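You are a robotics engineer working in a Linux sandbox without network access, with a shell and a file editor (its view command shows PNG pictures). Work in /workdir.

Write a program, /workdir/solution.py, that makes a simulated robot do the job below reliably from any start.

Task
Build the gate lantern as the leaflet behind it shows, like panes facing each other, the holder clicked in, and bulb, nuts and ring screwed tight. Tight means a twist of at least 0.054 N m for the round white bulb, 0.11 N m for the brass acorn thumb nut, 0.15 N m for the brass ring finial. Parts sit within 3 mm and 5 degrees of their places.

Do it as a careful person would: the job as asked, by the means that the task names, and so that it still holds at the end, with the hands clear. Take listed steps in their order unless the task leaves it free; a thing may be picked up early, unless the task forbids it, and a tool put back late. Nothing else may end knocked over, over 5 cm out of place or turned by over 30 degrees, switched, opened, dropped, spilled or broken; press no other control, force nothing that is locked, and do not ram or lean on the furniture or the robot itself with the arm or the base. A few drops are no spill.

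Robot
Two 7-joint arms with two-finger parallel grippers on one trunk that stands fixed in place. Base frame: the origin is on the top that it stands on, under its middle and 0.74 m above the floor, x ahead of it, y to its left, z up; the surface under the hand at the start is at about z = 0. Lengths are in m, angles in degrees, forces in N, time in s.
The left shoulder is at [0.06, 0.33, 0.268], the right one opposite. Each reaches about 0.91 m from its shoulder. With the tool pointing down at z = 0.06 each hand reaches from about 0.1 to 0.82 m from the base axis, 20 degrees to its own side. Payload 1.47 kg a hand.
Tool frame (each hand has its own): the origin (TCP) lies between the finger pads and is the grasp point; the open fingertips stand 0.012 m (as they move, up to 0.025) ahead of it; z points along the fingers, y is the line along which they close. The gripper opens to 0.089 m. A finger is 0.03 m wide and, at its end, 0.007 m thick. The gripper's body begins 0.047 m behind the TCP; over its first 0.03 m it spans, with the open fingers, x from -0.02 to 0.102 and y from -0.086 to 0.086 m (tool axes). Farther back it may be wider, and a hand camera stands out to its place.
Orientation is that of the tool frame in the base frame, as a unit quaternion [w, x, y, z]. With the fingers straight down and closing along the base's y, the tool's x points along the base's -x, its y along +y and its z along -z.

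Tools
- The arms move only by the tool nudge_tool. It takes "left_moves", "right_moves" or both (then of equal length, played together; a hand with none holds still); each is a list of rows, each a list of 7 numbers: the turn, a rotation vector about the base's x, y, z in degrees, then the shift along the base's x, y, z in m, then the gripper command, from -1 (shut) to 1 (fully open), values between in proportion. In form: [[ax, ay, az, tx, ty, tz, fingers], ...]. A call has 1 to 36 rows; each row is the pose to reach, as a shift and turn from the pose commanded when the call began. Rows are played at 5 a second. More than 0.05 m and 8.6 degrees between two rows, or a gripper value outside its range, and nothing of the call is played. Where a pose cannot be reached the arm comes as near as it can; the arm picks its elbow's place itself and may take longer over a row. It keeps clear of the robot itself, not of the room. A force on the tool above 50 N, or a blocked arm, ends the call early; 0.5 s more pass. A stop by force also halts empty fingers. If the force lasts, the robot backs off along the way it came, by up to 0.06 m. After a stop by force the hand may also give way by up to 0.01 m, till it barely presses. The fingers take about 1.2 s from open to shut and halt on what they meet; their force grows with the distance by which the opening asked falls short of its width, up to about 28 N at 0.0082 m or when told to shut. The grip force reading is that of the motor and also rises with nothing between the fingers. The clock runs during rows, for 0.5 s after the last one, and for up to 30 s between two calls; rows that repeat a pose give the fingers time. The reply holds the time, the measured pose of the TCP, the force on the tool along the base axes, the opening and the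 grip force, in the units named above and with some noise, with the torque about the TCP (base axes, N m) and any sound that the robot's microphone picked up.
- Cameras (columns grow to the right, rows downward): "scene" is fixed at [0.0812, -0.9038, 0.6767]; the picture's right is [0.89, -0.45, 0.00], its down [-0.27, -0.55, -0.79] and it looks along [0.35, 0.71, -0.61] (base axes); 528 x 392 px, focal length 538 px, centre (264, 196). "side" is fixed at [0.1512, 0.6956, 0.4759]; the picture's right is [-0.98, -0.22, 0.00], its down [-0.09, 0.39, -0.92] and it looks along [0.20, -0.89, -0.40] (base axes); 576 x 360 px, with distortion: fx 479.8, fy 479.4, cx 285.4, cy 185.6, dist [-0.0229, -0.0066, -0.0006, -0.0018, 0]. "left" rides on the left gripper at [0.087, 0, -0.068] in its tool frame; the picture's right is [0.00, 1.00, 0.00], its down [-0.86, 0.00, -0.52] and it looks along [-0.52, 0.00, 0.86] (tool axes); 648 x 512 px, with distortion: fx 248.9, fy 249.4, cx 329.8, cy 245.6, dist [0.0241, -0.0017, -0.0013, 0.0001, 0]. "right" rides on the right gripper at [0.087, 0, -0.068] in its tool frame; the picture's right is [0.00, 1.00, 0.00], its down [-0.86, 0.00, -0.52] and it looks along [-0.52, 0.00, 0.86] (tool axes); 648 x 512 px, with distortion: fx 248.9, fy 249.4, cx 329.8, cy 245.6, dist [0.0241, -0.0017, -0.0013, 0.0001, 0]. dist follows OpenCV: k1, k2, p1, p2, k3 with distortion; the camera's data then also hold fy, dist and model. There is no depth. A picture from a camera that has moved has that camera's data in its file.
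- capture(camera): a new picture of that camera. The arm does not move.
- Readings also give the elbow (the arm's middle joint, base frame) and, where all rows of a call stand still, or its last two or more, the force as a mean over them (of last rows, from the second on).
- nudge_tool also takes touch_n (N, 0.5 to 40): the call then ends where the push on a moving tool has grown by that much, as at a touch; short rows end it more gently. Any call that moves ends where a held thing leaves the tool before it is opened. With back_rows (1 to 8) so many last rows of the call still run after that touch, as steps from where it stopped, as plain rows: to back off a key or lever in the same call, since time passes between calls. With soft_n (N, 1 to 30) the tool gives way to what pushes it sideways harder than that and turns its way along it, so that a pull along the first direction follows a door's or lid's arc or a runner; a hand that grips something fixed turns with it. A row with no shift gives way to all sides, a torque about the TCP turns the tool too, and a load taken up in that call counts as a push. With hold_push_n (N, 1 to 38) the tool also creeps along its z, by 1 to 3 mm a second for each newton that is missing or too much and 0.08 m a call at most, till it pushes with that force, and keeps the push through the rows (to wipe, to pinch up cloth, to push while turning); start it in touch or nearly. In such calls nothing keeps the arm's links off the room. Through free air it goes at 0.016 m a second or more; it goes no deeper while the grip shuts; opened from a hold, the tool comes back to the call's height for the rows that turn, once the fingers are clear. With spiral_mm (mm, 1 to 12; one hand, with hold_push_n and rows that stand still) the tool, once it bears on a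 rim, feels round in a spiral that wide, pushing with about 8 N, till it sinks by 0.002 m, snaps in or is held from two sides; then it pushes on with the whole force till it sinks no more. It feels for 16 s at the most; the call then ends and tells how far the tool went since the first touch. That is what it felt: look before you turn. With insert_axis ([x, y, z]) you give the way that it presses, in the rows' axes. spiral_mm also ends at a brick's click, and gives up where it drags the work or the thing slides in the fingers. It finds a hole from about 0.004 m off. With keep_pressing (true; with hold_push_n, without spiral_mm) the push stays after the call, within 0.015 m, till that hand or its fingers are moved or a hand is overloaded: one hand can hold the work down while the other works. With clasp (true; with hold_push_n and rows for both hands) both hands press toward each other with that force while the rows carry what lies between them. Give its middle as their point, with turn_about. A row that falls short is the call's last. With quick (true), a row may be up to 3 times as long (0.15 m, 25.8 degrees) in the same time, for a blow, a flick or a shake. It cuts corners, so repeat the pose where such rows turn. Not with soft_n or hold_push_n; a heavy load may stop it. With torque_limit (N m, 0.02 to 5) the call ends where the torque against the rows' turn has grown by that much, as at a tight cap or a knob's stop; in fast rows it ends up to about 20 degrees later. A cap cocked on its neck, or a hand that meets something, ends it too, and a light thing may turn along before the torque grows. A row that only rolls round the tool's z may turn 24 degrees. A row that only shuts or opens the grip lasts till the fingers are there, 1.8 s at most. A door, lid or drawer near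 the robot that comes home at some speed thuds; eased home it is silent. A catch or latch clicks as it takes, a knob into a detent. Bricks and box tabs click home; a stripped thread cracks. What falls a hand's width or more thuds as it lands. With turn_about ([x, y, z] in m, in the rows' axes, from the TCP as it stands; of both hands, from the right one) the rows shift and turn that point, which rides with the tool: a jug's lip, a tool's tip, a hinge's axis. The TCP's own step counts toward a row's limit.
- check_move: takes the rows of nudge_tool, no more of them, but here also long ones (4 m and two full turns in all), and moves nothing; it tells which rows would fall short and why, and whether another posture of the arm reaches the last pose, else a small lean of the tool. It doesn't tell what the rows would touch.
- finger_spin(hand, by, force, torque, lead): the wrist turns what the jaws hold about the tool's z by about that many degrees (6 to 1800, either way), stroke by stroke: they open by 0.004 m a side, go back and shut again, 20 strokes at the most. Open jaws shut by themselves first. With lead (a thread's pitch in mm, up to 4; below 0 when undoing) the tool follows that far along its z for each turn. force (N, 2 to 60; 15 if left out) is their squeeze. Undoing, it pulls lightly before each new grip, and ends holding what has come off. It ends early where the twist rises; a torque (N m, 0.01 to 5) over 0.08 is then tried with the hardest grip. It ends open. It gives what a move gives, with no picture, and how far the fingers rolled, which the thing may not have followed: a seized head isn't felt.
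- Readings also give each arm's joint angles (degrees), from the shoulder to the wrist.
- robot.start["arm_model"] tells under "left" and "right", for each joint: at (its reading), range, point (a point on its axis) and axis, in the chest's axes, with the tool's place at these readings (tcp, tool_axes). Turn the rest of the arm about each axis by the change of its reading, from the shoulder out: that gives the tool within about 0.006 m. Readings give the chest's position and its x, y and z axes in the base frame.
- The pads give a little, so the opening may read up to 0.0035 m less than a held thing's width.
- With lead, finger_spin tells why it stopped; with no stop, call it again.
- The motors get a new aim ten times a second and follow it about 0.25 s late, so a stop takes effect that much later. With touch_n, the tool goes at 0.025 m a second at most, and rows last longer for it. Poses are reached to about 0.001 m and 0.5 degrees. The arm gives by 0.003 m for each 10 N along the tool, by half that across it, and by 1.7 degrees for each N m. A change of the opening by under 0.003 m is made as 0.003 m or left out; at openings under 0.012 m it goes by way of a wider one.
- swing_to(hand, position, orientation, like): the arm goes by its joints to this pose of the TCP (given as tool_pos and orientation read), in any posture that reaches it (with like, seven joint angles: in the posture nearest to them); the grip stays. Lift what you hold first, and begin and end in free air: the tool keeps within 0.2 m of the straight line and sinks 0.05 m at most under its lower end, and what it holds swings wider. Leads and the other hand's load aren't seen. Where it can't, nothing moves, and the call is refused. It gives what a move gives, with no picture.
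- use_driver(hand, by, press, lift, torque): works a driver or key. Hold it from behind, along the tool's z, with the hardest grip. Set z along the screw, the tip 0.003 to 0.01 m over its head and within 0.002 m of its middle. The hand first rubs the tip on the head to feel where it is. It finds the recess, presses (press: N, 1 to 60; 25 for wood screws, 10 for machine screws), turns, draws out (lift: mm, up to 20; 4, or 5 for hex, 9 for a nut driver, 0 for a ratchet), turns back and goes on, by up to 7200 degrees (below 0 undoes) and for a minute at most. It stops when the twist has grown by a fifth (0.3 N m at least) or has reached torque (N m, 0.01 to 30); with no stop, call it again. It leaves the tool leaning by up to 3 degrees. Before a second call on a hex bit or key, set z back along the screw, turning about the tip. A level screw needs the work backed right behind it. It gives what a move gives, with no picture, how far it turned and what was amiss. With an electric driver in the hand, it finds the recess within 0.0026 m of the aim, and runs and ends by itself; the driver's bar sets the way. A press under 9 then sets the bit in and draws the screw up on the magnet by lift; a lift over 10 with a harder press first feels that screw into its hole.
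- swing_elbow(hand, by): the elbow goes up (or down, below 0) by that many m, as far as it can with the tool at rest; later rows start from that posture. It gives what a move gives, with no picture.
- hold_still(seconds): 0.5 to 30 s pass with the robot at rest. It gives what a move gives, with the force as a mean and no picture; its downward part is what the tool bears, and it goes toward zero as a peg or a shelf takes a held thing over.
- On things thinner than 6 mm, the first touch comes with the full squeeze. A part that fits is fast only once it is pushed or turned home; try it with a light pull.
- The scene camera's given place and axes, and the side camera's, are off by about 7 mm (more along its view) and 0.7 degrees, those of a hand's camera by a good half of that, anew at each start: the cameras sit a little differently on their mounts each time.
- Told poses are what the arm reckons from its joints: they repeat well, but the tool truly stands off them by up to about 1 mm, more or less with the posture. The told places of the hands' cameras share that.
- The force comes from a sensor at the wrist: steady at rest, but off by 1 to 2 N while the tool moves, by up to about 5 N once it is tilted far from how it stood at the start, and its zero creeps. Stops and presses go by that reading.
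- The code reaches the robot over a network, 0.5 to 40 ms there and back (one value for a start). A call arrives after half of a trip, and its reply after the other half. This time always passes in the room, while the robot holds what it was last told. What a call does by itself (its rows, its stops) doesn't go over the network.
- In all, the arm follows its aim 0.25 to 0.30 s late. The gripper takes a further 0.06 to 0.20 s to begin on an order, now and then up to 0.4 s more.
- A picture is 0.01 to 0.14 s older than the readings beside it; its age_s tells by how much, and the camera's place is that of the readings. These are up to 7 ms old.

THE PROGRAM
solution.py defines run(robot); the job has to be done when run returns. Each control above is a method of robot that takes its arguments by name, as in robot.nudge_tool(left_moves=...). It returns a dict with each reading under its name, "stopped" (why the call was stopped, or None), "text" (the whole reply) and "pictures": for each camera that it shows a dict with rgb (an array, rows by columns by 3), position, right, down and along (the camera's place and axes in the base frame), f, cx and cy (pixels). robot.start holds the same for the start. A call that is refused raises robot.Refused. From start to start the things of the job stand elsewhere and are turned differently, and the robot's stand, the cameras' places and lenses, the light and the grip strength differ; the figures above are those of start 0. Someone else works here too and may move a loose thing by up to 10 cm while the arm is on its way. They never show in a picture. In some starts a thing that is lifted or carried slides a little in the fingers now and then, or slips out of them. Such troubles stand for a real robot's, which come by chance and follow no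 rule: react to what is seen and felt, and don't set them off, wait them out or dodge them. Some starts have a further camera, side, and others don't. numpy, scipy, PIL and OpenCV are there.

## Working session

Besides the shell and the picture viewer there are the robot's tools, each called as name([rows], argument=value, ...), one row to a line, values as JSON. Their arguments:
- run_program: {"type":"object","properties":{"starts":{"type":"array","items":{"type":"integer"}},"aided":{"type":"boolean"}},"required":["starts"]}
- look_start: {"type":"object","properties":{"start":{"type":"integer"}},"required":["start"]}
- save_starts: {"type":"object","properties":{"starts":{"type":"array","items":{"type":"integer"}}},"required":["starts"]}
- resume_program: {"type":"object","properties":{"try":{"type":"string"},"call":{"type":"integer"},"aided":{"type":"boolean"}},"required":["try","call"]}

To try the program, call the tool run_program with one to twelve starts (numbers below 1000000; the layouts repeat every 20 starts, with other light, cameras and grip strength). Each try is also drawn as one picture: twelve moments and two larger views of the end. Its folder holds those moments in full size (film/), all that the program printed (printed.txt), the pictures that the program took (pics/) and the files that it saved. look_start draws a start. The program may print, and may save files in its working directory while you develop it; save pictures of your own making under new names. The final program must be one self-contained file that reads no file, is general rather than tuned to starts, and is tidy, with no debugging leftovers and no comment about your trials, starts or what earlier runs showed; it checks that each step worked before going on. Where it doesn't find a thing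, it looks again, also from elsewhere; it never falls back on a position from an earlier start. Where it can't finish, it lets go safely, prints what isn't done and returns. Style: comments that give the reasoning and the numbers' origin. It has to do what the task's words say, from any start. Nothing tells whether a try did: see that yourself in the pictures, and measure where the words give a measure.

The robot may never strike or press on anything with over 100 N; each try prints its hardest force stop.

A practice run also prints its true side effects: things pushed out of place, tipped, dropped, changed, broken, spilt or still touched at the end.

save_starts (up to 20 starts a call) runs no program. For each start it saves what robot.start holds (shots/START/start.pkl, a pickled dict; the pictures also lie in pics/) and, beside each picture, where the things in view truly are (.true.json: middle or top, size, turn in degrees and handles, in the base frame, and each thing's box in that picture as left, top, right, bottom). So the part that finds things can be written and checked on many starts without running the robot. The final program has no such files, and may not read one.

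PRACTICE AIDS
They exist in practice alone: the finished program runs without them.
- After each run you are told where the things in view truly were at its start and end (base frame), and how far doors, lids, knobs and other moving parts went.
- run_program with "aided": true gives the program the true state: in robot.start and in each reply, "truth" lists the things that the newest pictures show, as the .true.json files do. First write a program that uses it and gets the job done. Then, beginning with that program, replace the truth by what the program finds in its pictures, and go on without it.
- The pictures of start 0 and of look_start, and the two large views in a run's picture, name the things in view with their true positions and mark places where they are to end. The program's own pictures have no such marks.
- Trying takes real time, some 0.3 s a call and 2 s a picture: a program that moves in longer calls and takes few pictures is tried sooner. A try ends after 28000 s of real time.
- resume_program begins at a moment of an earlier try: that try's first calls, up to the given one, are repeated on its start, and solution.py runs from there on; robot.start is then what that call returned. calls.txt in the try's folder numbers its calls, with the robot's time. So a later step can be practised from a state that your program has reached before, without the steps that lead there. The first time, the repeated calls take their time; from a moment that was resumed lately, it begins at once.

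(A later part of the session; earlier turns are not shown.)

```bash
cd /workdir; cat src/35_parts.py src/40_finding.py
```

```text
# ---------------------------------------------------------------- the kit
# Sizes in mm, from outlines fitted to close pictures. A part's origin is the middle of its foot, z its way up.

BOARD = 12 * MM         # the parts lie on a board this thick, on the top that the robot stands on
ROD = 46                # the four rods stand this far from the middle along both axes
DECK = 18               # the base's upper face
ROD_TOP = 128


def circle(radius, z, n=12):
    a = np.arange(n) * 2 * np.pi / n
    return np.c_[radius * np.cos(a), radius * np.sin(a), np.full(n, z)]


def square(half, z):
    return np.array([turn(Z, a) @ (half, s * half, z) for a in (0, 90, 180, 270) for s in (-1, -0.5, 0, 0.5)])


def octagon(half, z):
    """The roof's outline: the sides that run along its spigot are the longer ones."""
    return np.array([turn(Z, a) @ (half, s * 0.477 * half, z) for a in (0, 90, 180, 270) for s in (-1, 1)])


def arc(r, z, radius, degrees):
    return [(r + radius * np.cos(a), z + radius * np.sin(a)) for a in np.radians(degrees)]


class Kind:
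    """A sort of thing. spots are points on or in it that show its colour; period is the turn about z after which
    it looks the same (0 if round); rests are the ways it can lie: (tilt about its y, height of its support)."""

    def __init__(self, name, mesh, colour, spots, period=0, rests=((0, 0),)):
        self.name, self.mesh, self.colour, self.period, self.rests = name, mesh, colour, period, rests
        self.spots = np.concatenate(spots) * MM
        self.skin = mesh.skin()
        self.height = self.skin[:, 2].max()
        self.middle = Z * self.height / 2
        self.radius = np.linalg.norm(self.skin[:, :2], axis=1).max()

    def joined(self, other, T):
        both = copy.copy(self)
        both.mesh, both.skin = self.mesh + other.mesh.at(T), np.concatenate([self.skin, apply(T, other.skin)])
        return both

    def yaws_to_try(self, upright):
        """Turns round a first guess, in steps that move the farthest corner by about 2 mm."""
        if upright and not self.period:
            return (0,)
        step = np.degrees(2 * MM / (self.radius if upright else max(self.radius, self.height / 2)))
        if upright and self in (POST, ROOF):        # their patches of colour tell nothing of their turn
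            return np.arange(-45, 45, step)
        return step * (np.arange(-5, 5) if self.radius < 15 * MM else np.arange(-3, 4))

    def resting(self, tilt, support, yaw=0.0, xy=(0, 0)):
        R = turn(Z, yaw) @ turn(Y, tilt)
        return pose([*(xy - (R @ self.middle)[:2]), BOARD + support * MM - (self.skin @ R[2]).min()], R)


def post_outline():
    side = np.array([(9, -9), (9, -2.1), (5.6, -2.1), (5.6, 2.1), (9, 2.1)])
    return np.concatenate([side @ turn(Z, a)[:2, :2].T for a in (0, 90, 180, 270)])


CORNER = pose([ROD * MM, ROD * MM, 0])
LOOP = pose([0, 0, 27.3 * MM], turn(Y, 90))       # the finial's loop stands in its y-z plane

BASE = Kind('base', lathe([(0, 0), (65.5, 0), (65.5, 9), (59.5, 9), (59.5, DECK), (0, DECK)], 4)
            + fourfold(lathe([(2.4, DECK), (2.4, ROD_TOP - 1), (1.7, ROD_TOP), (0, ROD_TOP)], 16).at(CORNER))
            + lathe([(4.3, DECK), (4.3, 31), (3.5, 32), (0, 32)], 16),
            'black', [square(57, 18), square(28, 18), square(14, 18)], 90)
HOLDER = Kind('lamp holder', lathe([(0, 14), (6, 14), (6, 0), (13, 0), (13, 44.5), (7.2, 44.5), (7.2, 28), (0, 28)]),
              'white', [circle(10, 44), circle(9, 30, 6), circle(9, 15, 6), circle(9, 2, 6)], rests=((0, 0), (90, 0)))
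REFLECTOR = Kind('reflector', lathe([(13.5, 30), (27.3, 0), (29.3, 0), (17, 30), (17, 40), (13.5, 40), (13.5, 30)]),
                 'grey', [circle(15.2, 40, 20)])
BULB = Kind('bulb', lathe([(0, 0), (3, 0), (6.5, 3), (6.5, 15), (8.5, 20.4), (12.9, 32.4)]
                          + arc(0, 53.5, 20.5, range(-30, 91, 15))),
            'white', [circle(16, 54), circle(8, 38, 6), circle(8, 68, 6)], rests=((0, 0), (73, 0)))
STAND = Kind('bulb stand', lathe([(7.5, 0), (17.8, 0), (17.8, 15), (7.5, 15), (7.5, 0)]), 'brown', [circle(13, 15)])
POST = Kind('post', prism(post_outline(), 0, 95) + bore(2.8, 95),
            'black', [circle(7, z, 4) for z in (15, 40, 65, 90)], 90)
PANE_SPOTS = [[(x, 0, z) for x in range(-36, 37, 9) for z in (45, 70, 87)]]
AMBER = Kind('amber pane', box(-39.5, 39.5, -1.5, 1.5, 0, 88), 'amber', PANE_SPOTS, 180)
OPAL = Kind('opal pane', AMBER.mesh, 'white', PANE_SPOTS, 180)
FRAME = Kind('top frame', lathe([(34, 3), (34, 0), (59, 0), (59, 6), (34, 6), (34, 3)], 4)
             + fourfold(bore(3.55, 6).at(CORNER)),
             'black', [square(56, 6), square(37, 6)], 90, rests=((0, 16), (0, 0)))
NUT = Kind('nut', lathe([(0, 0), (8.4, 0), (8.4, 10.5), (7.9, 12.5), (6.7, 14.3), (4.8, 15.8), (2.5, 16.7), (0, 17)], 24),
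           'brass', [circle(6, 3, 6), circle(6, 11, 6)])
ROOF = Kind('roof', lathe([(28.3, 9), (28.3, 0), (31, 0), (33, 2.5), (33, 9)], 4)      # the spigot for the frame's opening
            + loft([octagon(0, 9), octagon(49.7, 9), octagon(49.7, 12.7), octagon(14.8, 36.3), octagon(0, 36.3)])
            + lathe([(12.9, 36.3), (12.9, 51.8), (0, 51.8)], 24) + lathe([(2.45, 51.8), (2.45, 67.8), (1.8, 68.8), (0, 68.8)], 16),
            'copper', [circle(46, 13, 16), circle(28, 25), circle(9, 45, 6)], 90)
DISC = Kind('rain disc', lathe([(3, 5), (3, 0), (24, 0), (24, 7), (3, 10), (3, 5)]),
            'black', [circle(21, 7, 16), circle(11, 7, 8)], rests=((0, 10), (0, 0)))
RING = Kind('ring finial', lathe([(0, 8), (2.6, 8), (2.6, 1.5), (4.2, 0), (12.9, 0), (12.9, 11), (0, 11)], 24)
            + lathe(arc(14.1, 0, 3.25, np.arange(0, 383, 22.5)), 28).at(LOOP),
            'brass', [circle(10, 5, 8), apply(LOOP, circle(15, 0, 14) * MM) / MM], 180,
            rests=((0, 0), (105, 0), (105, -12), (130, -12), (150, -12)))


class Thing:
    def __init__(self, kind, T, merit=1.0):
        self.kind, self.T, self.merit = kind, T, merit

    @property
    def mesh(self):
        return self.kind.mesh.at(self.T)

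    @property
    def skin(self):
        return apply(self.T, self.kind.skin)

    @property
    def middle(self):
        return apply(self.T, self.kind.middle)

    @property
    def upright(self):
        return angle_between(self.T[:3, 2], Z) < 12


# ---------------------------------------------------------------- finding things

LIKE = 0.33     # outlines that fit reach a likeness of 0.45 to 0.8, chance matches seldom 0.3


def best_views(views, thing, n=5):
    """The nearest views that show most of the thing."""
    points = thing.skin[::25]
    showing = [view for view in views if view.sees(points).mean() > 0.6]
    return sorted(showing, key=lambda view: np.linalg.norm(view.eye - thing.middle))[:n]


def refine(thing, views, search=4, yaws=(0,), blockers=()):
    """Slide and turn the thing on its support to where it looks best, then fit its pose."""
    kind, shifts = thing.kind, patch(search, 1)
    turned = [moved(thing.T, np.array([0, 0, 0, 0, 0, yaw]), pose(thing.middle)) for yaw in yaws]
    scores = np.array([likeness(kind.mesh, T, views, shifts, blockers) for T in turned])
    i, j = np.unravel_index(scores.argmax(), scores.shape)
    T = shifted(turned[i], shifts[j])
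    # What stands is level and at its support's height; what lies may lean on an edge.
    if thing.upright:
        spread = (4, 4, 0.05, 0.01, 0.01, 6 if kind.period else 0.01)
    else:
        spread = (4, 4, 3, 10, 10, 10) if kind is RING else (4, 4, 0.3, 0.3, 0.3, 10)
    reaches = (4, 3, 2, 1.5) if thing.upright else (5, 4, 3, 3, 2, 2, 1.5)
    T = fit(kind.mesh, T, views, pose(apply(T, kind.middle)), spread, blockers, reaches=reaches)
    return Thing(kind, T, likeness(kind.mesh, T, views, blockers=blockers)[0])


class Survey:
    """Views of the work top, and for each place and height the share of them in which it has a given colour."""
    CELL = 2 * MM

    def __init__(self, views, corner=(0.1, -0.65), size=(0.55, 1.15)):
        self.views, self.corner = views, np.array(corner)
        self.grid = np.stack(np.meshgrid(*(np.arange(0, s, self.CELL) for s in size), indexing='ij'), -1) + corner
        self.layers, self.colours, self.votes = {}, {}, {}

    def layer(self, z):
        """Where each view shows the grid at this height, and its say there: near views count most."""
        if z not in self.layers:
            coarse = np.dstack([self.grid[::4, ::4], np.full(self.grid[::4, ::4].shape[:2], z * MM)])
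            self.layers[z] = [np.dstack([view.project(coarse), np.exp(-(np.linalg.norm(coarse - view.eye, axis=2)
                                                                        / 0.25) ** 2)]).astype(np.float32)
                              for view in self.views]
        spread_out = np.array([[4, 0, 0], [0, 4, 0]], float)
        return [cv2.warpAffine(layer, spread_out, self.grid.shape[1::-1]) for layer in self.layers[z]]

    def vote(self, colour, z):
        z = 3 * round(z / MM / 3)
        if colour not in self.colours:
            self.colours[colour] = [np.dstack([view.colour(colour) * view.free, view.free]) for view in self.views]
        if (colour, z) not in self.votes:
            both = sum(cv2.remap(image, layer[..., :2], None, cv2.INTER_LINEAR) * layer[..., 2:]
                       for image, layer in zip(self.colours[colour], self.layer(z)))
            self.votes[colour, z] = both[..., 0] / (both[..., 1] + 0.03)
        return self.votes[colour, z]

    def footprint(self, things):
        taken = np.zeros(self.grid.shape[:2], np.uint8)
        for thing in things:
            cells = ((thing.skin[:, 1::-1] - self.corner[::-1]) / self.CELL).round().astype(np.int32)
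            cv2.fillConvexPoly(taken, cv2.convexHull(cells), 1)
        return taken > 0

    def board(self):
        """The board's outline: the least rectangle round the wood's largest patch, with what stands on it."""
        wood = ndimage.binary_opening(self.vote('wood', BOARD) > 0.5, iterations=2)
        labels = ndimage.label(ndimage.binary_closing(wood, iterations=4))[0]
        largest = labels == np.bincount(labels[labels > 0]).argmax()
        centre, size, yaw = cv2.minAreaRect((self.grid[largest] / MM).astype(np.float32))
        if abs(wrap(yaw, 180)) > 45:
            size, yaw = size[::-1], yaw + 90
        return pose([*np.array(centre) * MM, BOARD], turn(Z, wrap(yaw, 180))), np.array(size) * MM / 2

    def guesses(self, kind, barred, n):
        """For each way of resting, the places and turns at which most of the kind's spots have its colour."""
        for tilt, support in kind.rests:
            period = 360 if tilt else kind.period
            yaws = np.arange(0, period, min(np.degrees(6 * MM / kind.radius), 15)) if period else [0]
            scores = []
            for yaw in yaws:
                score = np.zeros(barred.shape, np.float32)
                for spot in apply(kind.resting(tilt, support, yaw), kind.spots):
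                    score += np.roll(self.vote(kind.colour, spot[2]) * ~barred,
                                     -(spot[:2] / self.CELL).round().astype(int), (0, 1))
                scores.append(score / len(kind.spots))
            best, which = np.max(scores, 0) * ~barred, np.argmax(scores, 0)
            peaks = np.argwhere((best == ndimage.maximum_filter(best, 9)) & (best > max(0.15, 0.35 * best.max())))
            for cell in sorted(map(tuple, peaks), key=lambda c: -best[c])[:n]:
                yield Thing(kind, kind.resting(tilt, support, yaws[which[cell]], self.grid[cell]), best[cell])

    def find(self, kind, count=1, others=(), barred=False):
        """The best matches by colour and outline that overlap neither each other nor the other things."""
        guesses = list(self.guesses(kind, self.footprint(others) | barred, count + 7))
        rough = [likeness(kind.mesh, guess.T, best_views(self.views, guess, 3), patch(6, 1.5)).max() for guess in guesses]
        matches = []
        for i in np.argsort([-(0.2 + look) * guess.merit for look, guess in zip(rough, guesses)])[:count + 4]:
            views = best_views(self.views, guesses[i])
            match = refine(guesses[i], views, 7, kind.yaws_to_try(guesses[i].upright))
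            match.merit *= ramp(guesses[i].merit, -0.3, 0.6)
            matches.append(match)
        found = []
        for match in sorted(matches, key=lambda m: -m.merit):
            if all(np.linalg.norm((match.middle - other.middle)[:2]) > 15 * MM for other in found):
                found.append(match)
        self.matches = matches
        return [match for match in found[:count] if match.merit > LIKE]


def mouth(view, T):
    """The radius of the dark opening in the face at the origin of T, from the mean light on circles round it."""
    radii = np.arange(4, 11, 0.25)
    light = np.array([sample(view.smooth, view.project(apply(T, circle(r, 0, 36) * MM))).mean() for r in radii])
    return radii[-1] - 0.25 * np.clip((light - light[0]) / max(light[-1] - light[0], 1), 0, 1).sum()


def wood_colour(views):
    """The commonest colour of the work area in front of the robot, which the board covers."""
    area = patch(120, 8) * [1, 2, 1] + [0.35, -0.05, BOARD]
    return np.median(np.concatenate([sample(view.smooth, view.project(area[view.sees(area)])) for view in views]), 0)


def calibrate(views, base):
    """The camera mount's error, from views of the base with the wrist turned different ways: only the true
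    mount puts the base in one and the same place, level and on the board, in all of them."""
    marks = np.array([(x, y, z) for x in (-ROD, ROD) for y in (-ROD, ROD) for z in (DECK, ROD_TOP)]) * MM
    seen = []
    for view in views:
        # The mount is off by up to 12 mm, most of all along the line of sight.
        shifts = patch(12, 1.5)
        starts = [shifted(base.T, unit(base.middle - view.eye) * depth * MM) for depth in range(-12, 13, 3)]
        scores = [likeness(BASE.mesh, T, [view], shifts) for T in starts]
        fits = [fit(BASE.mesh, shifted(starts[i], shifts[scores[i].argmax()]), [view], pose(base.middle), (3, 3, 3, 1, 1, 1))
                for i in np.argsort(-np.max(scores, 1))[:3]]
        T = max(fits, key=lambda T: likeness(BASE.mesh, T, [view])[0])
        seen.append(apply(inv(view.T) @ T, marks))

    def misfit(x):
        mount = moved(np.eye(4), x[:6], np.eye(4))
        places = apply(moved(base.T, np.array([x[6], x[7], 0, 0, 0, x[8]]), base.T), marks)
        errors = [apply(view.told @ mount, points) - places for view, points in zip(views, seen)]
        return np.r_[np.ravel(errors) / MM, x[:3] / 5, x[3:6] / 0.5]      # mounts are off by some 4 mm and 0.4 degrees

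    x = least_squares(misfit, np.zeros(9), loss='soft_l1').x
    return moved(np.eye(4), x[:6], np.eye(4)), np.abs(misfit(x)[:-6]).mean()
```

```bash
cd /workdir; cat src/10_geometry.py src/20_gripper.py src/30_vision.py; cat dev/harness.py dev/r3.py dev/show.py dev/build.py
```

```text
import copy
import itertools
from functools import cached_property, lru_cache

import cv2
import numpy as np
from scipy import ndimage
from scipy.optimize import least_squares
from scipy.spatial import cKDTree
from scipy.spatial.transform import Rotation

MM = 0.001
X, Y, Z = np.eye(3)


# ---------------------------------------------------------------- poses

def turn(axis, degrees):
    return Rotation.from_rotvec(np.asarray(axis, float) * degrees, degrees=True).as_matrix()


def pose(p=(0, 0, 0), R=np.eye(3)):
    T = np.eye(4)
    T[:3, :3], T[:3, 3] = R, p
    return T


def inv(T):
    return pose(-T[:3, :3].T @ T[:3, 3], T[:3, :3].T)


def apply(T, points):
    return np.asarray(points, float) @ T[:3, :3].T + T[:3, 3]


def shifted(T, d):
    return pose(T[:3, 3] + d, T[:3, :3])


def raised(T, height):
    return shifted(T, Z * height)


def backed(T, distance):
    """A tool's pose drawn back along its own z."""
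    return shifted(T, -T[:3, 2] * distance)


def unit(v):
    v = np.asarray(v, float)
    return v / np.maximum(np.linalg.norm(v, axis=-1, keepdims=True), 1e-12)


def rotvec(R):
    return Rotation.from_matrix(R).as_rotvec(degrees=True)


def apart(A, B):
    """The angle between two poses."""
    return float(np.linalg.norm(rotvec(A[:3, :3] @ B[:3, :3].T)))


def wrap(angle, period=360):
    return (angle + period / 2) % period - period / 2


def heading(v):
    return float(np.degrees(np.arctan2(v[1], v[0])))


def angle_between(a, b):
    return float(np.degrees(np.arccos(np.clip(unit(a) @ unit(b), -1, 1))))


def swing(a, b):
    """The smallest rotation that takes direction a to direction b."""
    return turn(unit(np.cross(a, b)), angle_between(a, b))


# ---------------------------------------------------------------- shapes

class Mesh:
    """Edges (two ends and the two faces' normals) and triangles of a solid."""

    def __init__(self, ends, normals, tris, tri_normals):
        self.ends, self.normals, self.tris, self.tri_normals = ends, normals, tris, tri_normals
        # Faces that meet at over 23 degrees show a line even where both are in view.
        self.crease = (normals[:, 0] * normals[:, 1]).sum(1) < np.cos(np.radians(23))

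    def __add__(self, other):
        return Mesh(*(np.concatenate(pair) for pair in zip(self.arrays(), other.arrays())))

    def arrays(self):
        return self.ends, self.normals, self.tris, self.tri_normals

    def at(self, T):
        R = T[:3, :3]
        return Mesh(apply(T, self.ends), self.normals @ R.T, apply(T, self.tris), self.tri_normals @ R.T)

    def skin(self, spacing=2.5 * MM):
        """Points all over the faces, one in each cube of that size."""
        clouds = []
        for tri in self.tris:
            n = int(np.linalg.norm(tri - tri[[1, 2, 0]], axis=1).max() / spacing) + 1
            u, v = np.triu_indices(n + 1)
            clouds.append(np.c_[u, v - u, n - v] / n @ tri)
        points = np.concatenate([self.tris.reshape(-1, 3)] + clouds)
        return points[np.unique((points / spacing).round(), axis=0, return_index=True)[1]]


def loft(rings):
    """A skin over closed rings of points (mm), anticlockwise, listed from below round the outside."""
    p = np.asarray(rings, float) * MM
    q = np.roll(p, -1, axis=1)
    normal = unit(np.cross(q[1:] - p[:-1], p[1:] - q[:-1]))
    for band in normal:
        if np.all(np.abs(band[:, 2]) > 0.9999):     # a flat cap, also over a grooved outline
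            band[:] = Z * np.sign(band[:, 2].sum())
    ends = np.concatenate([np.stack([p[1:-1], q[1:-1]], 2), np.stack([q[:-1], q[1:]], 2)]).reshape(-1, 2, 3)
    sides = np.concatenate([np.stack([normal[:-1], normal[1:]], 2),
                            np.stack([normal, np.roll(normal, -1, axis=1)], 2)]).reshape(-1, 2, 3)
    tris = np.concatenate([np.stack([p[:-1], q[:-1], q[1:]], 2), np.stack([p[:-1], q[1:], p[1:]], 2)]).reshape(-1, 3, 3)
    real = np.linalg.norm(ends[:, 0] - ends[:, 1], axis=1) > 1e-7
    solid = np.linalg.norm(np.cross(tris[:, 1] - tris[:, 0], tris[:, 2] - tris[:, 0]), axis=1) > 1e-12
    return Mesh(ends[real], sides[real], tris[solid], np.tile(normal.reshape(-1, 3), (2, 1))[solid])


def lathe(profile, sides=32):
    """A solid from its (radius, height) outline in mm; with few sides the radius is that of the flats."""
    a = (np.arange(sides) + 0.5) * 2 * np.pi / sides
    k = 1 / np.cos(np.pi / sides) if sides <= 8 else 1 / np.cos(np.pi / sides) ** 0.5
    return loft([np.c_[k * r * np.cos(a), k * r * np.sin(a), np.full(sides, z)] for r, z in profile])


def prism(outline, z0, z1):
    o = np.asarray(outline, float)
    mid = o * 0 + o.mean(0)
    return loft([np.c_[xy, np.full(len(o), z)] for xy, z in ((mid, z0), (o, z0), (o, z1), (mid, z1))])


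def box(x0, x1, y0, y1, z0, z1):
    return prism([(x0, y0), (x1, y0), (x1, y1), (x0, y1)], z0, z1)


def bore(radius, z):
    """The mouth of a hole in a level face."""
    return lathe([(radius + 0.01, z), (radius, z), (radius, z - 0.01)], 20)


def fourfold(mesh):
    copies = [mesh.at(pose(R=turn(Z, a))) for a in (0, 90, 180, 270)]
    return sum(copies[1:], copies[0])


# ---------------------------------------------------------------- the gripper's shape

WIDEST = 88.8 * MM
CAMERA_SEAT = pose([0.087, 0, -0.068], np.array([[0, 1, 0], [-0.8549, 0, -0.5188], [-0.5188, 0, 0.8549]]).T)


def fingertip(opening):
    """How far the fingertips stand ahead of the TCP: 12 mm when open, up to 25 mm on their 55 mm links."""
    return -0.030 + np.sqrt(0.055 ** 2 - (0.0355 - (WIDEST - opening) / 2) ** 2)


def gripper_boxes(opening):
    """Boxes (mm, tool frame) round pads, finger backs, knuckles, body and camera, measured on side views."""
    y, t = opening / MM / 2, fingertip(opening) / MM
    finger = [(-15, 15, y, y + 7, t - 42, t), (-9, 9, y, y + 13, t - 42, t - 9),
              (-16, 16, y + 1, y + 28, t - 56, t - 42), (-16, 16, y + 1, y + 49, t - 95, t - 56)]
    mirrored = [(x0, x1, -y1, -y0, z0, z1) for x0, x1, y0, y1, z0, z1 in finger]
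    return finger + mirrored + [(-22, 22, -53, 53, -80, -47), (-38, 38, -53, 53, -190, -80),
                                (-56, -33, -14, 14, -120, -83), (70, 108, -12, 12, -102, -58)]


def gripper_mesh(opening):
    boxes = [box(*b) for b in gripper_boxes(opening)]
    return sum(boxes[1:], boxes[0])


@lru_cache(maxsize=32)
def gripper_points(opening):
    """Points on the gripper's boxes, about 5 mm apart."""
    clouds = []
    for b in gripper_boxes(opening):
        axes = [np.linspace(lo, hi, int((hi - lo) / 5) + 2) for lo, hi in zip(b[::2], b[1::2])]
        grid = np.stack(np.meshgrid(*axes, indexing='ij'), -1)
        skin = np.ones(grid.shape[:3], bool)
        skin[1:-1, 1:-1, 1:-1] = False
        clouds.append(grid[skin])
    return np.concatenate(clouds) * MM


def down(facing):
    """The tool pointing straight down, its camera on the side that this heading names."""
    return turn(Z, facing) @ np.diag([1.0, -1.0, -1.0])


def lean_and_facing(R):
    """A tool's orientation as down(facing) followed by a lean (rotation vector)."""
    lean = swing(-Z, R[:, 2])
    return rotvec(lean), heading(lean.T @ R[:, 0])


# ---------------------------------------------------------------- pictures

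def ramp(value, start, end):
    return np.clip((value - start) / (end - start), 0, 1)


def sample(image, uv):
    """Values of an image at pixel positions of any shape; zero outside."""
    flat = np.asarray(uv, np.float32).reshape(-1, 2)
    padded = np.resize(flat, (len(flat) // 1024 + 1, 1024, 2))      # OpenCV takes no long single row
    values = cv2.remap(image, padded, None, cv2.INTER_LINEAR).reshape(-1, *image.shape[2:])
    return values[:len(flat)].reshape(*np.shape(uv)[:-1], *image.shape[2:])


class View:
    """A hand camera's picture, with the camera's pose: the told one times the error of its mount."""

    def __init__(self, picture, mount, opening):
        axes = np.array([picture['right'], picture['down'], picture['along']], float).T
        self.told = pose(picture['position'], Rotation.from_matrix(axes).as_matrix())
        self.tool = self.told @ inv(CAMERA_SEAT)
        self.focal = np.array([picture['f'], picture.get('fy', picture['f'])], float)
        self.centre = np.array([picture['cx'], picture['cy']], float) - 0.5     # told from the first pixel's corner
        self.dist = np.asarray(picture.get('dist', np.zeros(5)), float)
        self.smooth = cv2.GaussianBlur(np.asarray(picture['rgb'], np.float32), (0, 0), 0.6)
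        self.opening, self.wood = opening, None
        self.remount(mount)

    def remount(self, mount):
        self.T = self.told @ mount
        self.free = self.beside_gripper(margin=9 if np.array_equal(mount, np.eye(4)) else 2)

    @property
    def eye(self):
        return self.T[:3, 3]

    def beside_gripper(self, margin):
        """The pixels that the own fingers and the gripper's body (the lowest sixth) leave free."""
        covered = np.zeros(self.smooth.shape[:2], np.uint8)
        for b in gripper_boxes(self.opening)[:8]:
            corners = np.array(list(itertools.product(b[:2], b[2:4], b[4:]))) * MM
            cv2.fillConvexPoly(covered, cv2.convexHull(self.project(apply(self.tool, corners)).round().astype(int)), 1)
        covered[len(covered) * 5 // 6:] = 1
        return cv2.dilate(covered, np.ones((2 * margin + 1,) * 2)) == 0

    def project(self, points):
        """Pixel columns and rows; points behind the camera or far aside land outside the picture."""
        c = apply(inv(self.T), points)
        depth = np.maximum(c[..., 2], 1e-6)
        x, y = np.clip(c[..., 0] / depth, -2, 2), np.clip(c[..., 1] / depth, -2, 2)
        k1, k2, p1, p2, k3 = self.dist
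        r2 = x * x + y * y
        k = 1 + r2 * (k1 + r2 * (k2 + r2 * k3))
        bent = np.stack([x * k + 2 * p1 * x * y + p2 * (r2 + 2 * x * x),
                         y * k + p1 * (r2 + 2 * y * y) + 2 * p2 * x * y], -1)
        return bent * self.focal + self.centre

    def inside(self, uv):
        return np.all((uv > 3) & (uv < np.array(self.free.shape[::-1]) - 4), axis=-1)

    def sees(self, points):
        uv = self.project(points)
        return self.inside(uv) & (sample(self.free.view(np.uint8), uv) > 0)

    def hidden(self, points, mesh, slack=0.7 * MM):
        """Which points lie behind a face of the mesh."""
        towards = ((self.eye - mesh.tris[:, 0]) * mesh.tri_normals).sum(1) > 0
        tris = (mesh.tris[towards] - self.eye).astype(np.float32)
        ray = (points - self.eye).astype(np.float32)
        if not len(tris) or not len(ray):
            return np.zeros(len(ray), bool)
        # The ray's weights on the three corners: all positive inside, summing to over 1 behind.
        duals = np.cross(tris[:, [1, 2, 0]], tris[:, [2, 0, 1]])
        volume = (duals[:, 0] * tris[:, 0]).sum(1)
        duals /= np.where(np.abs(volume) < 1e-14, 1e-14, volume)[:, None, None]
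        a, b, c = (ray @ duals[:, i].T for i in range(3))
        limit = 1 + slack / np.linalg.norm(ray, axis=1, keepdims=True)
        return ((a > 0) & (b > 0) & (c > 0) & (a + b + c > limit)).any(1)

    def outline(self, mesh, blockers=(), held=False, spacing=2.5):
        """Points on the mesh's visible lines, some pixels apart, the lines' directions and, on its rim, the way out.
        A held thing may lie in front of the fingers, so there these count as one more blocker."""
        a, b = mesh.ends[:, 0], mesh.ends[:, 1]
        facing = np.einsum('ijk,ik->ij', mesh.normals, self.eye - (a + b) / 2) > 0
        drawn = np.flatnonzero((facing[:, 0] != facing[:, 1]) | (facing[:, 0] & mesh.crease))
        length = np.minimum(np.linalg.norm(self.project(a[drawn]) - self.project(b[drawn]), axis=1), 600) / spacing
        ends = np.cumsum(length)
        marks = np.arange(0.5, ends[-1], 1.0) if len(ends) else np.zeros(0)
        k = np.searchsorted(ends, marks)
        edge, t = drawn[k], 1 - (ends[k] - marks) / length[k]
        points = a[edge] + t[:, None] * (b - a)[edge]
        keep = self.inside(self.project(points)) if held else self.sees(points)
        for solid in (mesh, *blockers, *([gripper_mesh(self.opening).at(self.tool)] if held else [])):
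            keep[keep] = ~self.hidden(points[keep], solid)
        edge = edge[keep]
        return points[keep], unit(b - a)[edge], mesh.normals[edge].sum(1) * (facing[edge, :1] != facing[edge, 1:])

    def across(self, points, directions):
        """Pixels of the points, their lines' normals in the picture, and the pixels gained per metre of shift."""
        uv = self.project(points)
        normal = unit(self.project(points + 1e-4 * directions) - uv)[:, ::-1] * [1, -1]
        return uv, normal, np.stack([(self.project(points + 1e-4 * e) - uv) / 1e-4 for e in (X, Y, Z)], 1)

    def edges_near(self, uv, normal, reach):
        """For each point the offset (pixels along its normal) and strength of the best colour step within reach."""
        s = np.arange(-reach - 1.5, reach + 1.51, 0.5)
        line = uv[:, None] + s[None, :, None] * normal[:, None]
        tangent = (normal[:, ::-1] * [1, -1])[:, None]
        profile = sum(cv2.remap(self.smooth, (line + k * tangent).astype(np.float32), None, cv2.INTER_CUBIC,
                                borderMode=cv2.BORDER_REPLICATE) for k in (-1, 0, 1)) / 3
        step = np.linalg.norm(profile[:, 2:] - profile[:, :-2], axis=2)
        before, here, after = step[:, :-2], step[:, 1:-1], step[:, 2:]
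        s = s[2:-2]
        merit = np.where((here >= before) & (here > after), np.sqrt(here) * np.exp(-0.7 * (s / reach) ** 2), 0)
        i = (np.arange(len(uv)), merit.argmax(1))
        bend = np.minimum(before[i] - 2 * here[i] + after[i], -1e-6)
        offset = s[i[1]] + np.clip(0.25 * (before[i] - after[i]) / bend, -0.25, 0.25)
        return offset, np.where(merit[i] > 0, here[i], 0)

    @cached_property
    def grain(self):
        """The way that lines run at each pixel, as the cosine and sine of twice their normal's angle; short
        where the contrast is low. Clutter averages out to nothing in it."""
        gx, gy = (cv2.Sobel(self.smooth, cv2.CV_32F, *d) / 8 for d in ((1, 0), (0, 1)))
        xx, yy, xy = (cv2.GaussianBlur(product.sum(2), (0, 0), 0.8) for product in (gx * gx, gy * gy, gx * gy))
        return np.dstack([xx - yy, 2 * xy]) / (xx + yy + 7.0 ** 2)[..., None]

    def agreement(self, uv, normal):
        twice = np.stack([normal[:, 0] ** 2 - normal[:, 1] ** 2, 2 * normal[:, 0] * normal[:, 1]], 1)
        return (sample(self.grain, uv) * twice).sum(-1)

    def colour(self, name):
        """How well each pixel fits a material. The tints are logarithms of ratios to the board's wood, which
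        takes out the light and the camera's cast; the limits lie between the materials' measured clusters."""
        red, light, blue = np.moveaxis(np.log(self.smooth / self.wood + 0.03), 2, 0)
        red, blue = red - light, blue - light
        grey = ramp(blue, 0.05, 0.13) * ramp(red + blue, -0.05, 0.02)
        return {'grey': lambda: grey * ramp(light, -0.4, -0.1),
                'white': lambda: grey * ramp(light, -0.1, 0.25),
                'black': lambda: np.maximum(grey * ramp(light, 0, -0.3), ramp(light, -0.8, -1.2) * ramp(red, 0.1, 0)),
                'copper': lambda: ramp(red, 0.12, 0.25) * ramp(blue + 1.3 * red, -0.05, 0.1),
                'brown': lambda: ramp(red, 0.03, 0.09) * ramp(red, 0.3, 0.2) * ramp(blue, -0.3, -0.2),
                'amber': lambda: ramp(blue, -0.1, -0.3) * ramp(blue + 1.3 * red, 0.05, -0.1) * ramp(red, 0, 0.1),
                'brass': lambda: ramp(blue, -0.06, -0.25) * ramp(blue + 1.3 * red, 0, -0.15) * ramp(red, -0.2, -0.1),
                'wood': lambda: ramp(np.hypot(red, blue), 0.12, 0.06),
                'vivid': lambda: ramp(np.maximum(np.abs(red), blue), 0.4, 0.55)}[name]().astype(np.float32)


# ---------------------------------------------------------------- fitting a shape to pictures

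def moved(T, step, pivot):
    """T after a step (mm and degrees, along the pivot's axes) about the pivot."""
    return pivot @ pose(step[:3] * MM, turn(step[3:], 1)) @ inv(pivot) @ T


def fit(mesh, T, views, pivot, spread, blockers=(), held_in=None, reaches=(4, 3, 2, 1.5, 1.5)):
    """The pose near T at which the mesh's lines lie on the pictures' edges.
    spread tells how far off T may be, in mm and degrees along the pivot's axes. Blur makes things look some
    0.4 pixels larger or smaller all round; that is a seventh unknown, or it would be taken for nearness."""
    total, prior = np.zeros(7), np.r_[spread, 0.4] ** -2.0
    for reach in reaches:
        A, b = np.diag(prior), -prior * total
        for view in views:
            points, directions, outward = view.outline(mesh.at(T), blockers, view is held_in)
            if len(points) < 5:
                continue
            uv, normal, rate = view.across(points, directions)
            rate = np.einsum('nij,nj->ni', rate, normal)
            grows = np.sign((rate * outward).sum(1))
            offset, strength = view.edges_near(uv + total[6] * grows[:, None] * normal, normal, reach)
            rate = rate @ pivot[:3, :3]
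            J = np.c_[rate * MM, np.radians(np.cross(apply(inv(pivot), points), rate)), grows]
            # Faint and far-off edges count for little. Points on lines that run alike share their errors, so
            # that any number of them tell no more than ten would: a short edge holds its own against a long one.
            trust = ramp(strength, 3, 28) ** 2
            alike = (np.abs(normal @ normal.T) > 0.97) @ trust
            weight = trust / (1 + (2.5 * offset / reach) ** 2) ** 2 / (1 + alike / 10) / 0.35 ** 2
            A += J.T @ (J * weight[:, None])
            b += J.T @ (weight * offset)
        step = np.linalg.solve(A, b)
        T, total = moved(T, step[:6], pivot), total + step
    return T


def likeness(mesh, T, views, shifts=np.zeros((1, 3)), blockers=(), held_in=None):
    """How well the mesh's lines run along the pictures' own, from 0 (clutter) to 1, for each shift of T."""
    total, count = np.zeros(len(shifts)), 0
    for view in views:
        points, directions, _ = view.outline(mesh.at(T), blockers, view is held_in)
        if len(points):
            uv, normal, rate = view.across(points, directions)
            total += view.agreement(uv + np.einsum('si,nij->snj', shifts, rate), normal).sum(1)
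            count += len(points)
    return total / max(count, 25)


def patch(half, step):
    """Level shifts on a square grid."""
    s = np.arange(-half, half + step / 2, step)
    return np.array([(x, y, 0) for x in s for y in s]) * MM
import pickle, os, time, traceback, sys
class Proxy:
    def __init__(s,robot,n=0): s.r=robot; s.start=robot.start; s.Refused=robot.Refused; s.n=n; s.verbose=True
    def __getattr__(s,name):
        if name.startswith('__'): raise AttributeError(name)
        def f(**kw):
            s.n+=1
            rep=getattr(s.r,name)(**kw)
            if name=='capture': print(f'   [{s.n}] capture {kw["camera"]}'); return rep
            if name=='check_move': print(f'   [{s.n}] check',rep['text'][:300].replace('\n',' ')); return rep
            h=kw.get('hand') or ('left' if 'left_moves' in kw else 'right')
            opts={k:v for k,v in kw.items() if not k.endswith('moves') and k!='hand'}
            rows=kw.get(h+'_moves'); known=('time','left_','right_','chest')
            extra=' '.join(l for l in rep['text'].split('\n') if l.strip() and not l.startswith(known) and 'joints allow' not in l)
            extra=extra.replace("the force on the tool changed by as much as was asked; the commanded pose now lies on the row's line, as far along as the tool got",'TOUCH').replace(' (left hand)','').replace(' (right hand)','')
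            print(f'   [{s.n}] t={rep["time"]:.1f} {name[:5]} {h[0]} {len(rows) if rows else ""} {opts or ""} p={(np.array(rep[h+"_tool_pos"])*1000).round(1).tolist()} F={rep[h+"_wrist_force"]} Mz={rep[h+"_moment"][2]} w={rep[h+"_opening"]*1000:.1f}/{rep[h+"_grasp_force"]} j={np.round(rep[h+"_joint angles"]).astype(int).tolist()} ez={rep[h+"_elbow"][2]:.2f} {extra[:400]}')
            return rep
        return f
KINDS={k.name:k for k in list(globals().values()) if isinstance(k,Kind)}
def save_state(b,robot,tag):
    s=b.site
    st=dict(n=robot.n,hands=[dict(mount=h.mount,wood=h.wood,bias=h.bias,aim=h.aim,command=h.command,load=h.load and (h.load.kind.name,h.load.grip.__dict__,h.load.T,h.load.home)) for h in b.hands],
      site=dict(board=s.board,half=s.half,fixtures=s.fixtures.astype(np.float32),plugs=np.packbits(s.plugs),shape=s.plugs.shape,T=s.lantern.T,loose=[(t.kind.name,t.T) for t in s.loose],filled=[(SEATS.index(q),T) for q,T in s.filled.items()]))
    pickle.dump(st,open(f'state_{tag}.pkl','wb')); print(f'STATE {tag} at call {robot.n}')
def load_state(b,st):
    for h,d in zip(b.hands,st['hands']):
        h.mount,h.wood,h.bias,h.aim,h.command=d['mount'],d['wood'],d['bias'],d['aim'],d['command']; h.read(h.robot.start)
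        if d['load']:
            g=Grip(np.eye(4),0.01); g.__dict__.update(d['load'][1]); h.load=Load(KINDS[d['load'][0]],g,(d['load']+(None,))[3]); h.load.T=d['load'][2]
    d=st['site']; s=b.site=Site.__new__(Site); s.board,s.half,s.fixtures=d['board'],d['half'],d['fixtures']
    s.plugs=np.unpackbits(d['plugs'])[:d['shape'][0]*d['shape'][1]].reshape(d['shape'])>0; s.survey=Survey([])
    s.lantern=Thing(BASE,d['T']); s.filled={}; s.loose=[Thing(KINDS[k],T) for k,T in d['loose']]
    for i,T in d['filled']: s.fill(SEATS[i],T)
_look=Hand.look
def look(self):
    aim,p=self.aim,self.p; v=_look(self)
    if 0: print('      cam-aim',((v.tool-aim)[:3,3]*1000).round(2),rotvec(v.tool[:3,:3]@aim[:3,:3].T).round(2),'bias',(self.bias*1000).round(2))
    LOOKS.append(dict(n=self.robot.n,hand=self.name,mount=self.mount,opening=self.opening,wood=self.wood,load=self.load and (self.load.kind.name,self.load.T)))
    pickle.dump(LOOKS,open('looks.pkl','wb'))
    return v
Hand.look=look; LOOKS=[]
def begin(robot):
    robot=Proxy(robot,STATE['n'] if STATE else 0); b=Builder(robot)
    if STATE: load_state(b,STATE)
    return robot,b

def instrument(b,robot):
    _fit,_fetch=b.fit_part,b.fetch
    def fit_part(seat):
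        i=SEATS.index(seat); save_state(b,robot,f'{i}_{robot.n}'); print('== SEAT',i,seat.kind.name); return _fit(seat)
    b.fit_part=fit_part
_run=run
_print=print; _LOG=open('log.txt','w',buffering=1)
def print(*a,**k):
    _print(*a,**k,file=_LOG)
    if a and isinstance(a[0],str) and a[0].startswith(('Trouble','GIVE','The ','Giving')): _print(*a,**k)
def run(robot):
    robot,b=begin(robot); instrument(b,robot)
    KEY={BULB:'bulb',NUT:'nut',RING:'ring'}
    _st=b.stroke
    def stroke(hand,foot,*a,**k):
        r=_st(hand,foot,*a,**k)
        tr=[(t['centre'][2],t['yaw'],t['tilt']) for t in hand.reply.get('truth',[]) if KEY[hand.load.kind] in t['name'] and np.linalg.norm(np.array(t['centre'][:2])-foot[:2,3])<0.01]
        if tr: print('    TRUTH',tr)
        return r
    b.stroke=stroke
    try:
        if not STATE: b.persist(b.get_bearings)
        for seat in SEATS:
            if seat not in b.site.filled: b.persist(b.fit_part,seat)
        print('The lantern is built.')
    except Trouble as t: print('GIVE UP',t)
    b.clear_hands()
import sys,re
pat=sys.argv[2] if len(sys.argv)>2 else '.'
import os
f=f'/workdir/runs/{sys.argv[1]}/log.txt'
for l in open(f if os.path.exists(f) else f.replace('log.txt','printed.txt')):
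    if not re.search(pat,l): continue
    l=re.sub(r"\('(\w{4})', ([0-9.]+), (-?[0-9.]+), (\d+), ([0-9.]+)\)",r'\1:\2/\3/\4',l.rstrip()).replace('acor:0.14/74.0/0, ','').replace("'torque_limit'",'TL')
    print(l[:int(sys.argv[3]) if len(sys.argv)>3 else 170])
"""build.py [dev_run.py [state.pkl]]"""
import glob,sys,base64,zlib
src=''.join(open(f).read() for f in sorted(glob.glob('/workdir/src/*.py')))
if len(sys.argv)>1:
    src+='\n\n'+open('/workdir/dev/harness.py').read()
    if len(sys.argv)>2: src+='\nimport base64,zlib\nSTATE=pickle.loads(zlib.decompress(base64.b64decode(%r)))\n'%base64.b64encode(zlib.compress(open(sys.argv[2],'rb').read()))
    else: src+='\nSTATE=None\n'
    src+=open(sys.argv[1]).read()
open('/workdir/solution.py','w').write(src)
compile(src,'solution.py','exec')
```

```bash
cd /workdir; awk '/== SEAT 0/,/== SEAT 3/' runs/027_start6/printed.txt | sed 's/j=\[[^]]*\] ez=[0-9.]*//' | cut -c1-230 | awk '/SEAT 0/,/PULL/' | tail -75
```

```text
   [77] t=174.8 nudge r 2  p=[351.1, -104.7, 81.0] F=[-0.8, 1.6, 0.8] Mz=0.06 w=26.0/27.7  
   [78] t=176.0 nudge r 1  p=[351.2, -105.5, 80.8] F=[0.6, -0.2, 0.5] Mz=0.0 w=37.5/0.1  
   [79] t=177.1 nudge r 3  p=[351.1, -105.8, 111.4] F=[0.6, -0.6, 0.1] Mz=-0.02 w=37.5/0.0  
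   [80] t=178.3 nudge r 1  p=[351.1, -105.9, 111.3] F=[0.6, -0.6, 0.2] Mz=-0.02 w=49.5/0.1  
   [81] capture right
  lantern [ 350.02 -104.96   11.69] [ 0.   -0.04  0.14] 0.66
  CONFIRM lamp holder [ 0.2  0.1 -0.2] 0.1 0.69
STATE 1_81 at call 81
== SEAT 1 reflector
  grip left 6.0 3.0 18 12 [ 0.   0.  54.4] [-0. -0. -1.] [ 0.87 -0.5   0.  ]
   [82] t=182.3 nudge r 12  p=[300.9, -468.7, 299.7] F=[0.6, -0.1, 0.4] Mz=-0.02 w=49.5/0.0  
   [83] t=185.8 nudge l 15  p=[345.2, 15.2, 86.6] F=[-0.5, 0.6, -1.0] Mz=-0.01 w=59.5/0.0  
   [84] capture left
  seen [ 0.5  0.3 -0. ] [-0. -0.  0.] 0.63
  grip left 6.0 3.0 18 12 [ 0.   0.  54.4] [ 0. -0. -1.] [ 0.87 -0.5   0.  ]
   [85] t=187.2 nudge l 3  p=[347.4, 15.2, 87.1] F=[-0.3, 0.5, -0.5] Mz=-0.01 w=45.5/0.0  
   [86] t=188.5 nudge l 4 {'touch_n': 4.0} p=[347.6, 15.1, 67.4] F=[-0.4, -0.4, -0.5] Mz=0.0 w=45.5/0.0  
   [87] t=189.9 nudge l 1  p=[347.6, 15.2, 68.4] F=[-0.5, -0.3, -0.3] Mz=0.0 w=34.5/24.2  
   [88] t=191.2 nudge l 4  p=[346.8, 15.7, 98.5] F=[-0.5, -0.1, -0.8] Mz=-0.01 w=34.5/23.9  
  place score 4.0
   [89] t=194.0 nudge l 11  p=[350.7, -105.9, 143.2] F=[-0.2, 0.2, -0.7] Mz=0.0 w=34.5/24.9  
   [90] capture left
  load [-0.76  0.05  1.47] [-0.08 -0.33  0.  ] 0.74
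  lantern [ 349.96 -104.03   11.28] [ 0.05 -0.01  0.23] 0.56
   [91] t=194.9 nudge l 1  p=[349.9, -103.5, 135.0] F=[-0.3, 0.2, -0.3] Mz=0.0 w=34.5/24.3  
   [92] t=199.2 nudge l 18 {'touch_n': 3} p=[349.7, -104.2, 90.7] F=[-0.1, -0.3, -0.8] Mz=0.0 w=34.5/24.4  
  peck [-0.5 -0.3] short 4.7 entry 45.0
   [93] t=201.2 nudge l 8 {'touch_n': 6} p=[349.6, -104.2, 86.3] F=[-0.6, 0.4, -0.8] Mz=0.0 w=34.5/24.5  stopped in row 8: TOUCH
  short 0.3 [-0.6  0.4 -0.8] [-0.06 -0.09  0.  ] [-0.1 -0.   0.3]
   [94] t=202.3 nudge l 1  p=[349.6, -104.2, 86.3] F=[-0.4, 0.1, -1.1] Mz=0.0 w=46.5/0.1  
   [95] t=203.5 nudge l 3  p=[349.5, -103.9, 116.5] F=[-0.1, 0.3, -0.4] Mz=-0.01 w=46.5/0.0  
   [96] t=204.8 nudge l 1  p=[349.5, -104.0, 116.4] F=[0.1, 0.1, -0.7] Mz=-0.01 w=50.5/0.0  
   [97] capture left
  lantern [ 349.99 -104.17   11.5 ] [ 0.04 -0.05  0.16] 0.6
  CONFIRM reflector [-0.2  0.5  0.7] 0.3 0.7
STATE 2_97 at call 97
== SEAT 2 bulb
  grip right 0.9 1.4 98 4 [-21.5  -0.    3.5] [-0. -0. -1.] [-0.29 -0.   -0.96]
   [98] t=209.5 nudge l 17  p=[299.4, 470.1, 300.3] F=[0.0, -0.1, -0.6] Mz=0.0 w=50.5/0.1  
   [99] t=214.6 nudge r 23  p=[378.1, 11.9, 89.3] F=[0.3, 0.1, 0.3] Mz=-0.01 w=36.5/0.0  
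   [100] capture right
  seen [-3.5 -5.8 -0. ] [-0.   0.1  6.5] 0.57
  grip right 5.9 1.3 105 7 [-21.5  -0.    3.5] [-0.  0. -1.] [-0.29 -0.   -0.96]
   [101] t=217.2 nudge r 3  p=[373.4, 5.2, 87.8] F=[0.5, 0.0, 0.4] Mz=-0.01 w=19.5/0.0  
   [102] t=219.8 nudge r 10 {'touch_n': 4.0} p=[373.5, 4.6, 38.1] F=[0.6, 0.0, 0.5] Mz=0.0 w=19.5/0.1  
   [103] t=220.9 nudge r 1  p=[373.1, 4.5, 38.4] F=[0.3, 0.1, 0.3] Mz=-0.01 w=12.7/28.1  
   [104] t=222.3 nudge r 4  p=[373.5, 4.5, 68.7] F=[0.3, -0.4, 0.1] Mz=-0.01 w=12.7/27.3  
   [105] t=230.0 nudge r 36  p=[361.2, -14.0, 258.2] F=[1.9, -0.8, 0.1] Mz=0.15 w=12.7/27.9  
   [106] t=231.2 nudge r 3  p=[359.3, -15.4, 264.6] F=[2.3, -0.6, 0.0] Mz=0.21 w=12.7/28.6  
   [107] capture right
  load [ 0.3   0.38 -0.11] [ 0.06 -0.45  0.  ] 0.31
   [108] t=234.2 nudge l 12  p=[359.8, 63.9, 335.4] F=[-0.2, -0.1, -0.6] Mz=0.03 w=60.5/0.0  
   [109] capture left
  offered [ 0.4 -0.1 -0.2] [-0.   0.8  0. ] [0.64832817]
   [110] t=235.5 nudge l 3  p=[359.5, 65.1, 336.5] F=[0.0, 0.2, -0.1] Mz=0.02 w=53.2/0.0  
   [111] t=237.6 nudge l 8 {'touch_n': 4.0} p=[359.0, 41.4, 305.0] F=[-0.6, 0.4, -0.5] Mz=0.06 w=53.2/0.0  
   [112] t=239.5 nudge l 1  p=[359.0, 41.5, 305.0] F=[-0.3, 0.5, -0.5] Mz=-0.04 w=39.5/26.6  
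   [113] t=241.0 nudge r 1  p=[359.3, -15.4, 264.4] F=[2.4, -0.7, 0.1] Mz=0.21 w=19.5/0.0  
   [114] t=242.4 nudge r 4  p=[359.7, -33.6, 288.4] F=[2.1, -0.9, 0.1] Mz=0.19 w=19.5/0.0  
   [115] t=243.3 nudge r 2  p=[359.4, -75.0, 346.1] F=[1.7, -0.8, 0.5] Mz=0.14 w=19.5/0.0  
   [116] t=247.1 nudge r 16  p=[300.9, -470.2, 299.8] F=[0.6, 0.4, 0.4] Mz=-0.02 w=19.5/0.0  
  place score -1426.5
   [117] t=251.6 nudge l 19  p=[349.7, -104.6, 156.0] F=[-0.4, 0.4, -0.6] Mz=0.0 w=39.5/27.7  
   [118] capture left
  load [0.05 0.01 0.44] [ 0.05 -0.34 -0.  ] 0.43
  lantern [ 350.6  -104.33   11.27] [ 0.06 -0.03  0.19] 0.6
   [119] t=252.5 nudge l 1  p=[348.9, -105.1, 150.1] F=[0.0, 0.3, -0.6] Mz=0.0 w=39.5/27.5  
   [120] t=253.7 nudge l 3  p=[349.1, -104.9, 149.8] F=[-0.1, 0.3, -0.4] Mz=0.0 w=39.5/26.6  
   [121] t=257.5 nudge l 15 {'touch_n': 3} p=[349.2, -105.6, 135.6] F=[-0.4, 0.2, 0.0] Mz=0.0 w=39.5/27.2  stopped in row 15: TOUCH
  peck [-0.3 -0.4] short 9.4 entry 18.0
   [122] t=265.2 nudge l 36  p=[350.0, -104.8, 133.0] F=[-1.6, 0.3, 4.0] Mz=0.01 w=39.5/27.1  
  stroke 288 8 {} 6.8 [-1.6  0.3  4. ] [0.05 0.04 0.01] False
    TRUTH [(0.1, 117.0, 0)]
   [123] t=267.2 nudge l 3  p=[349.8, -104.7, 133.0] F=[0.0, -1.2, -0.5] Mz=-0.01 w=39.5/27.4  
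  PULL -0.1 0.0 6.8
```

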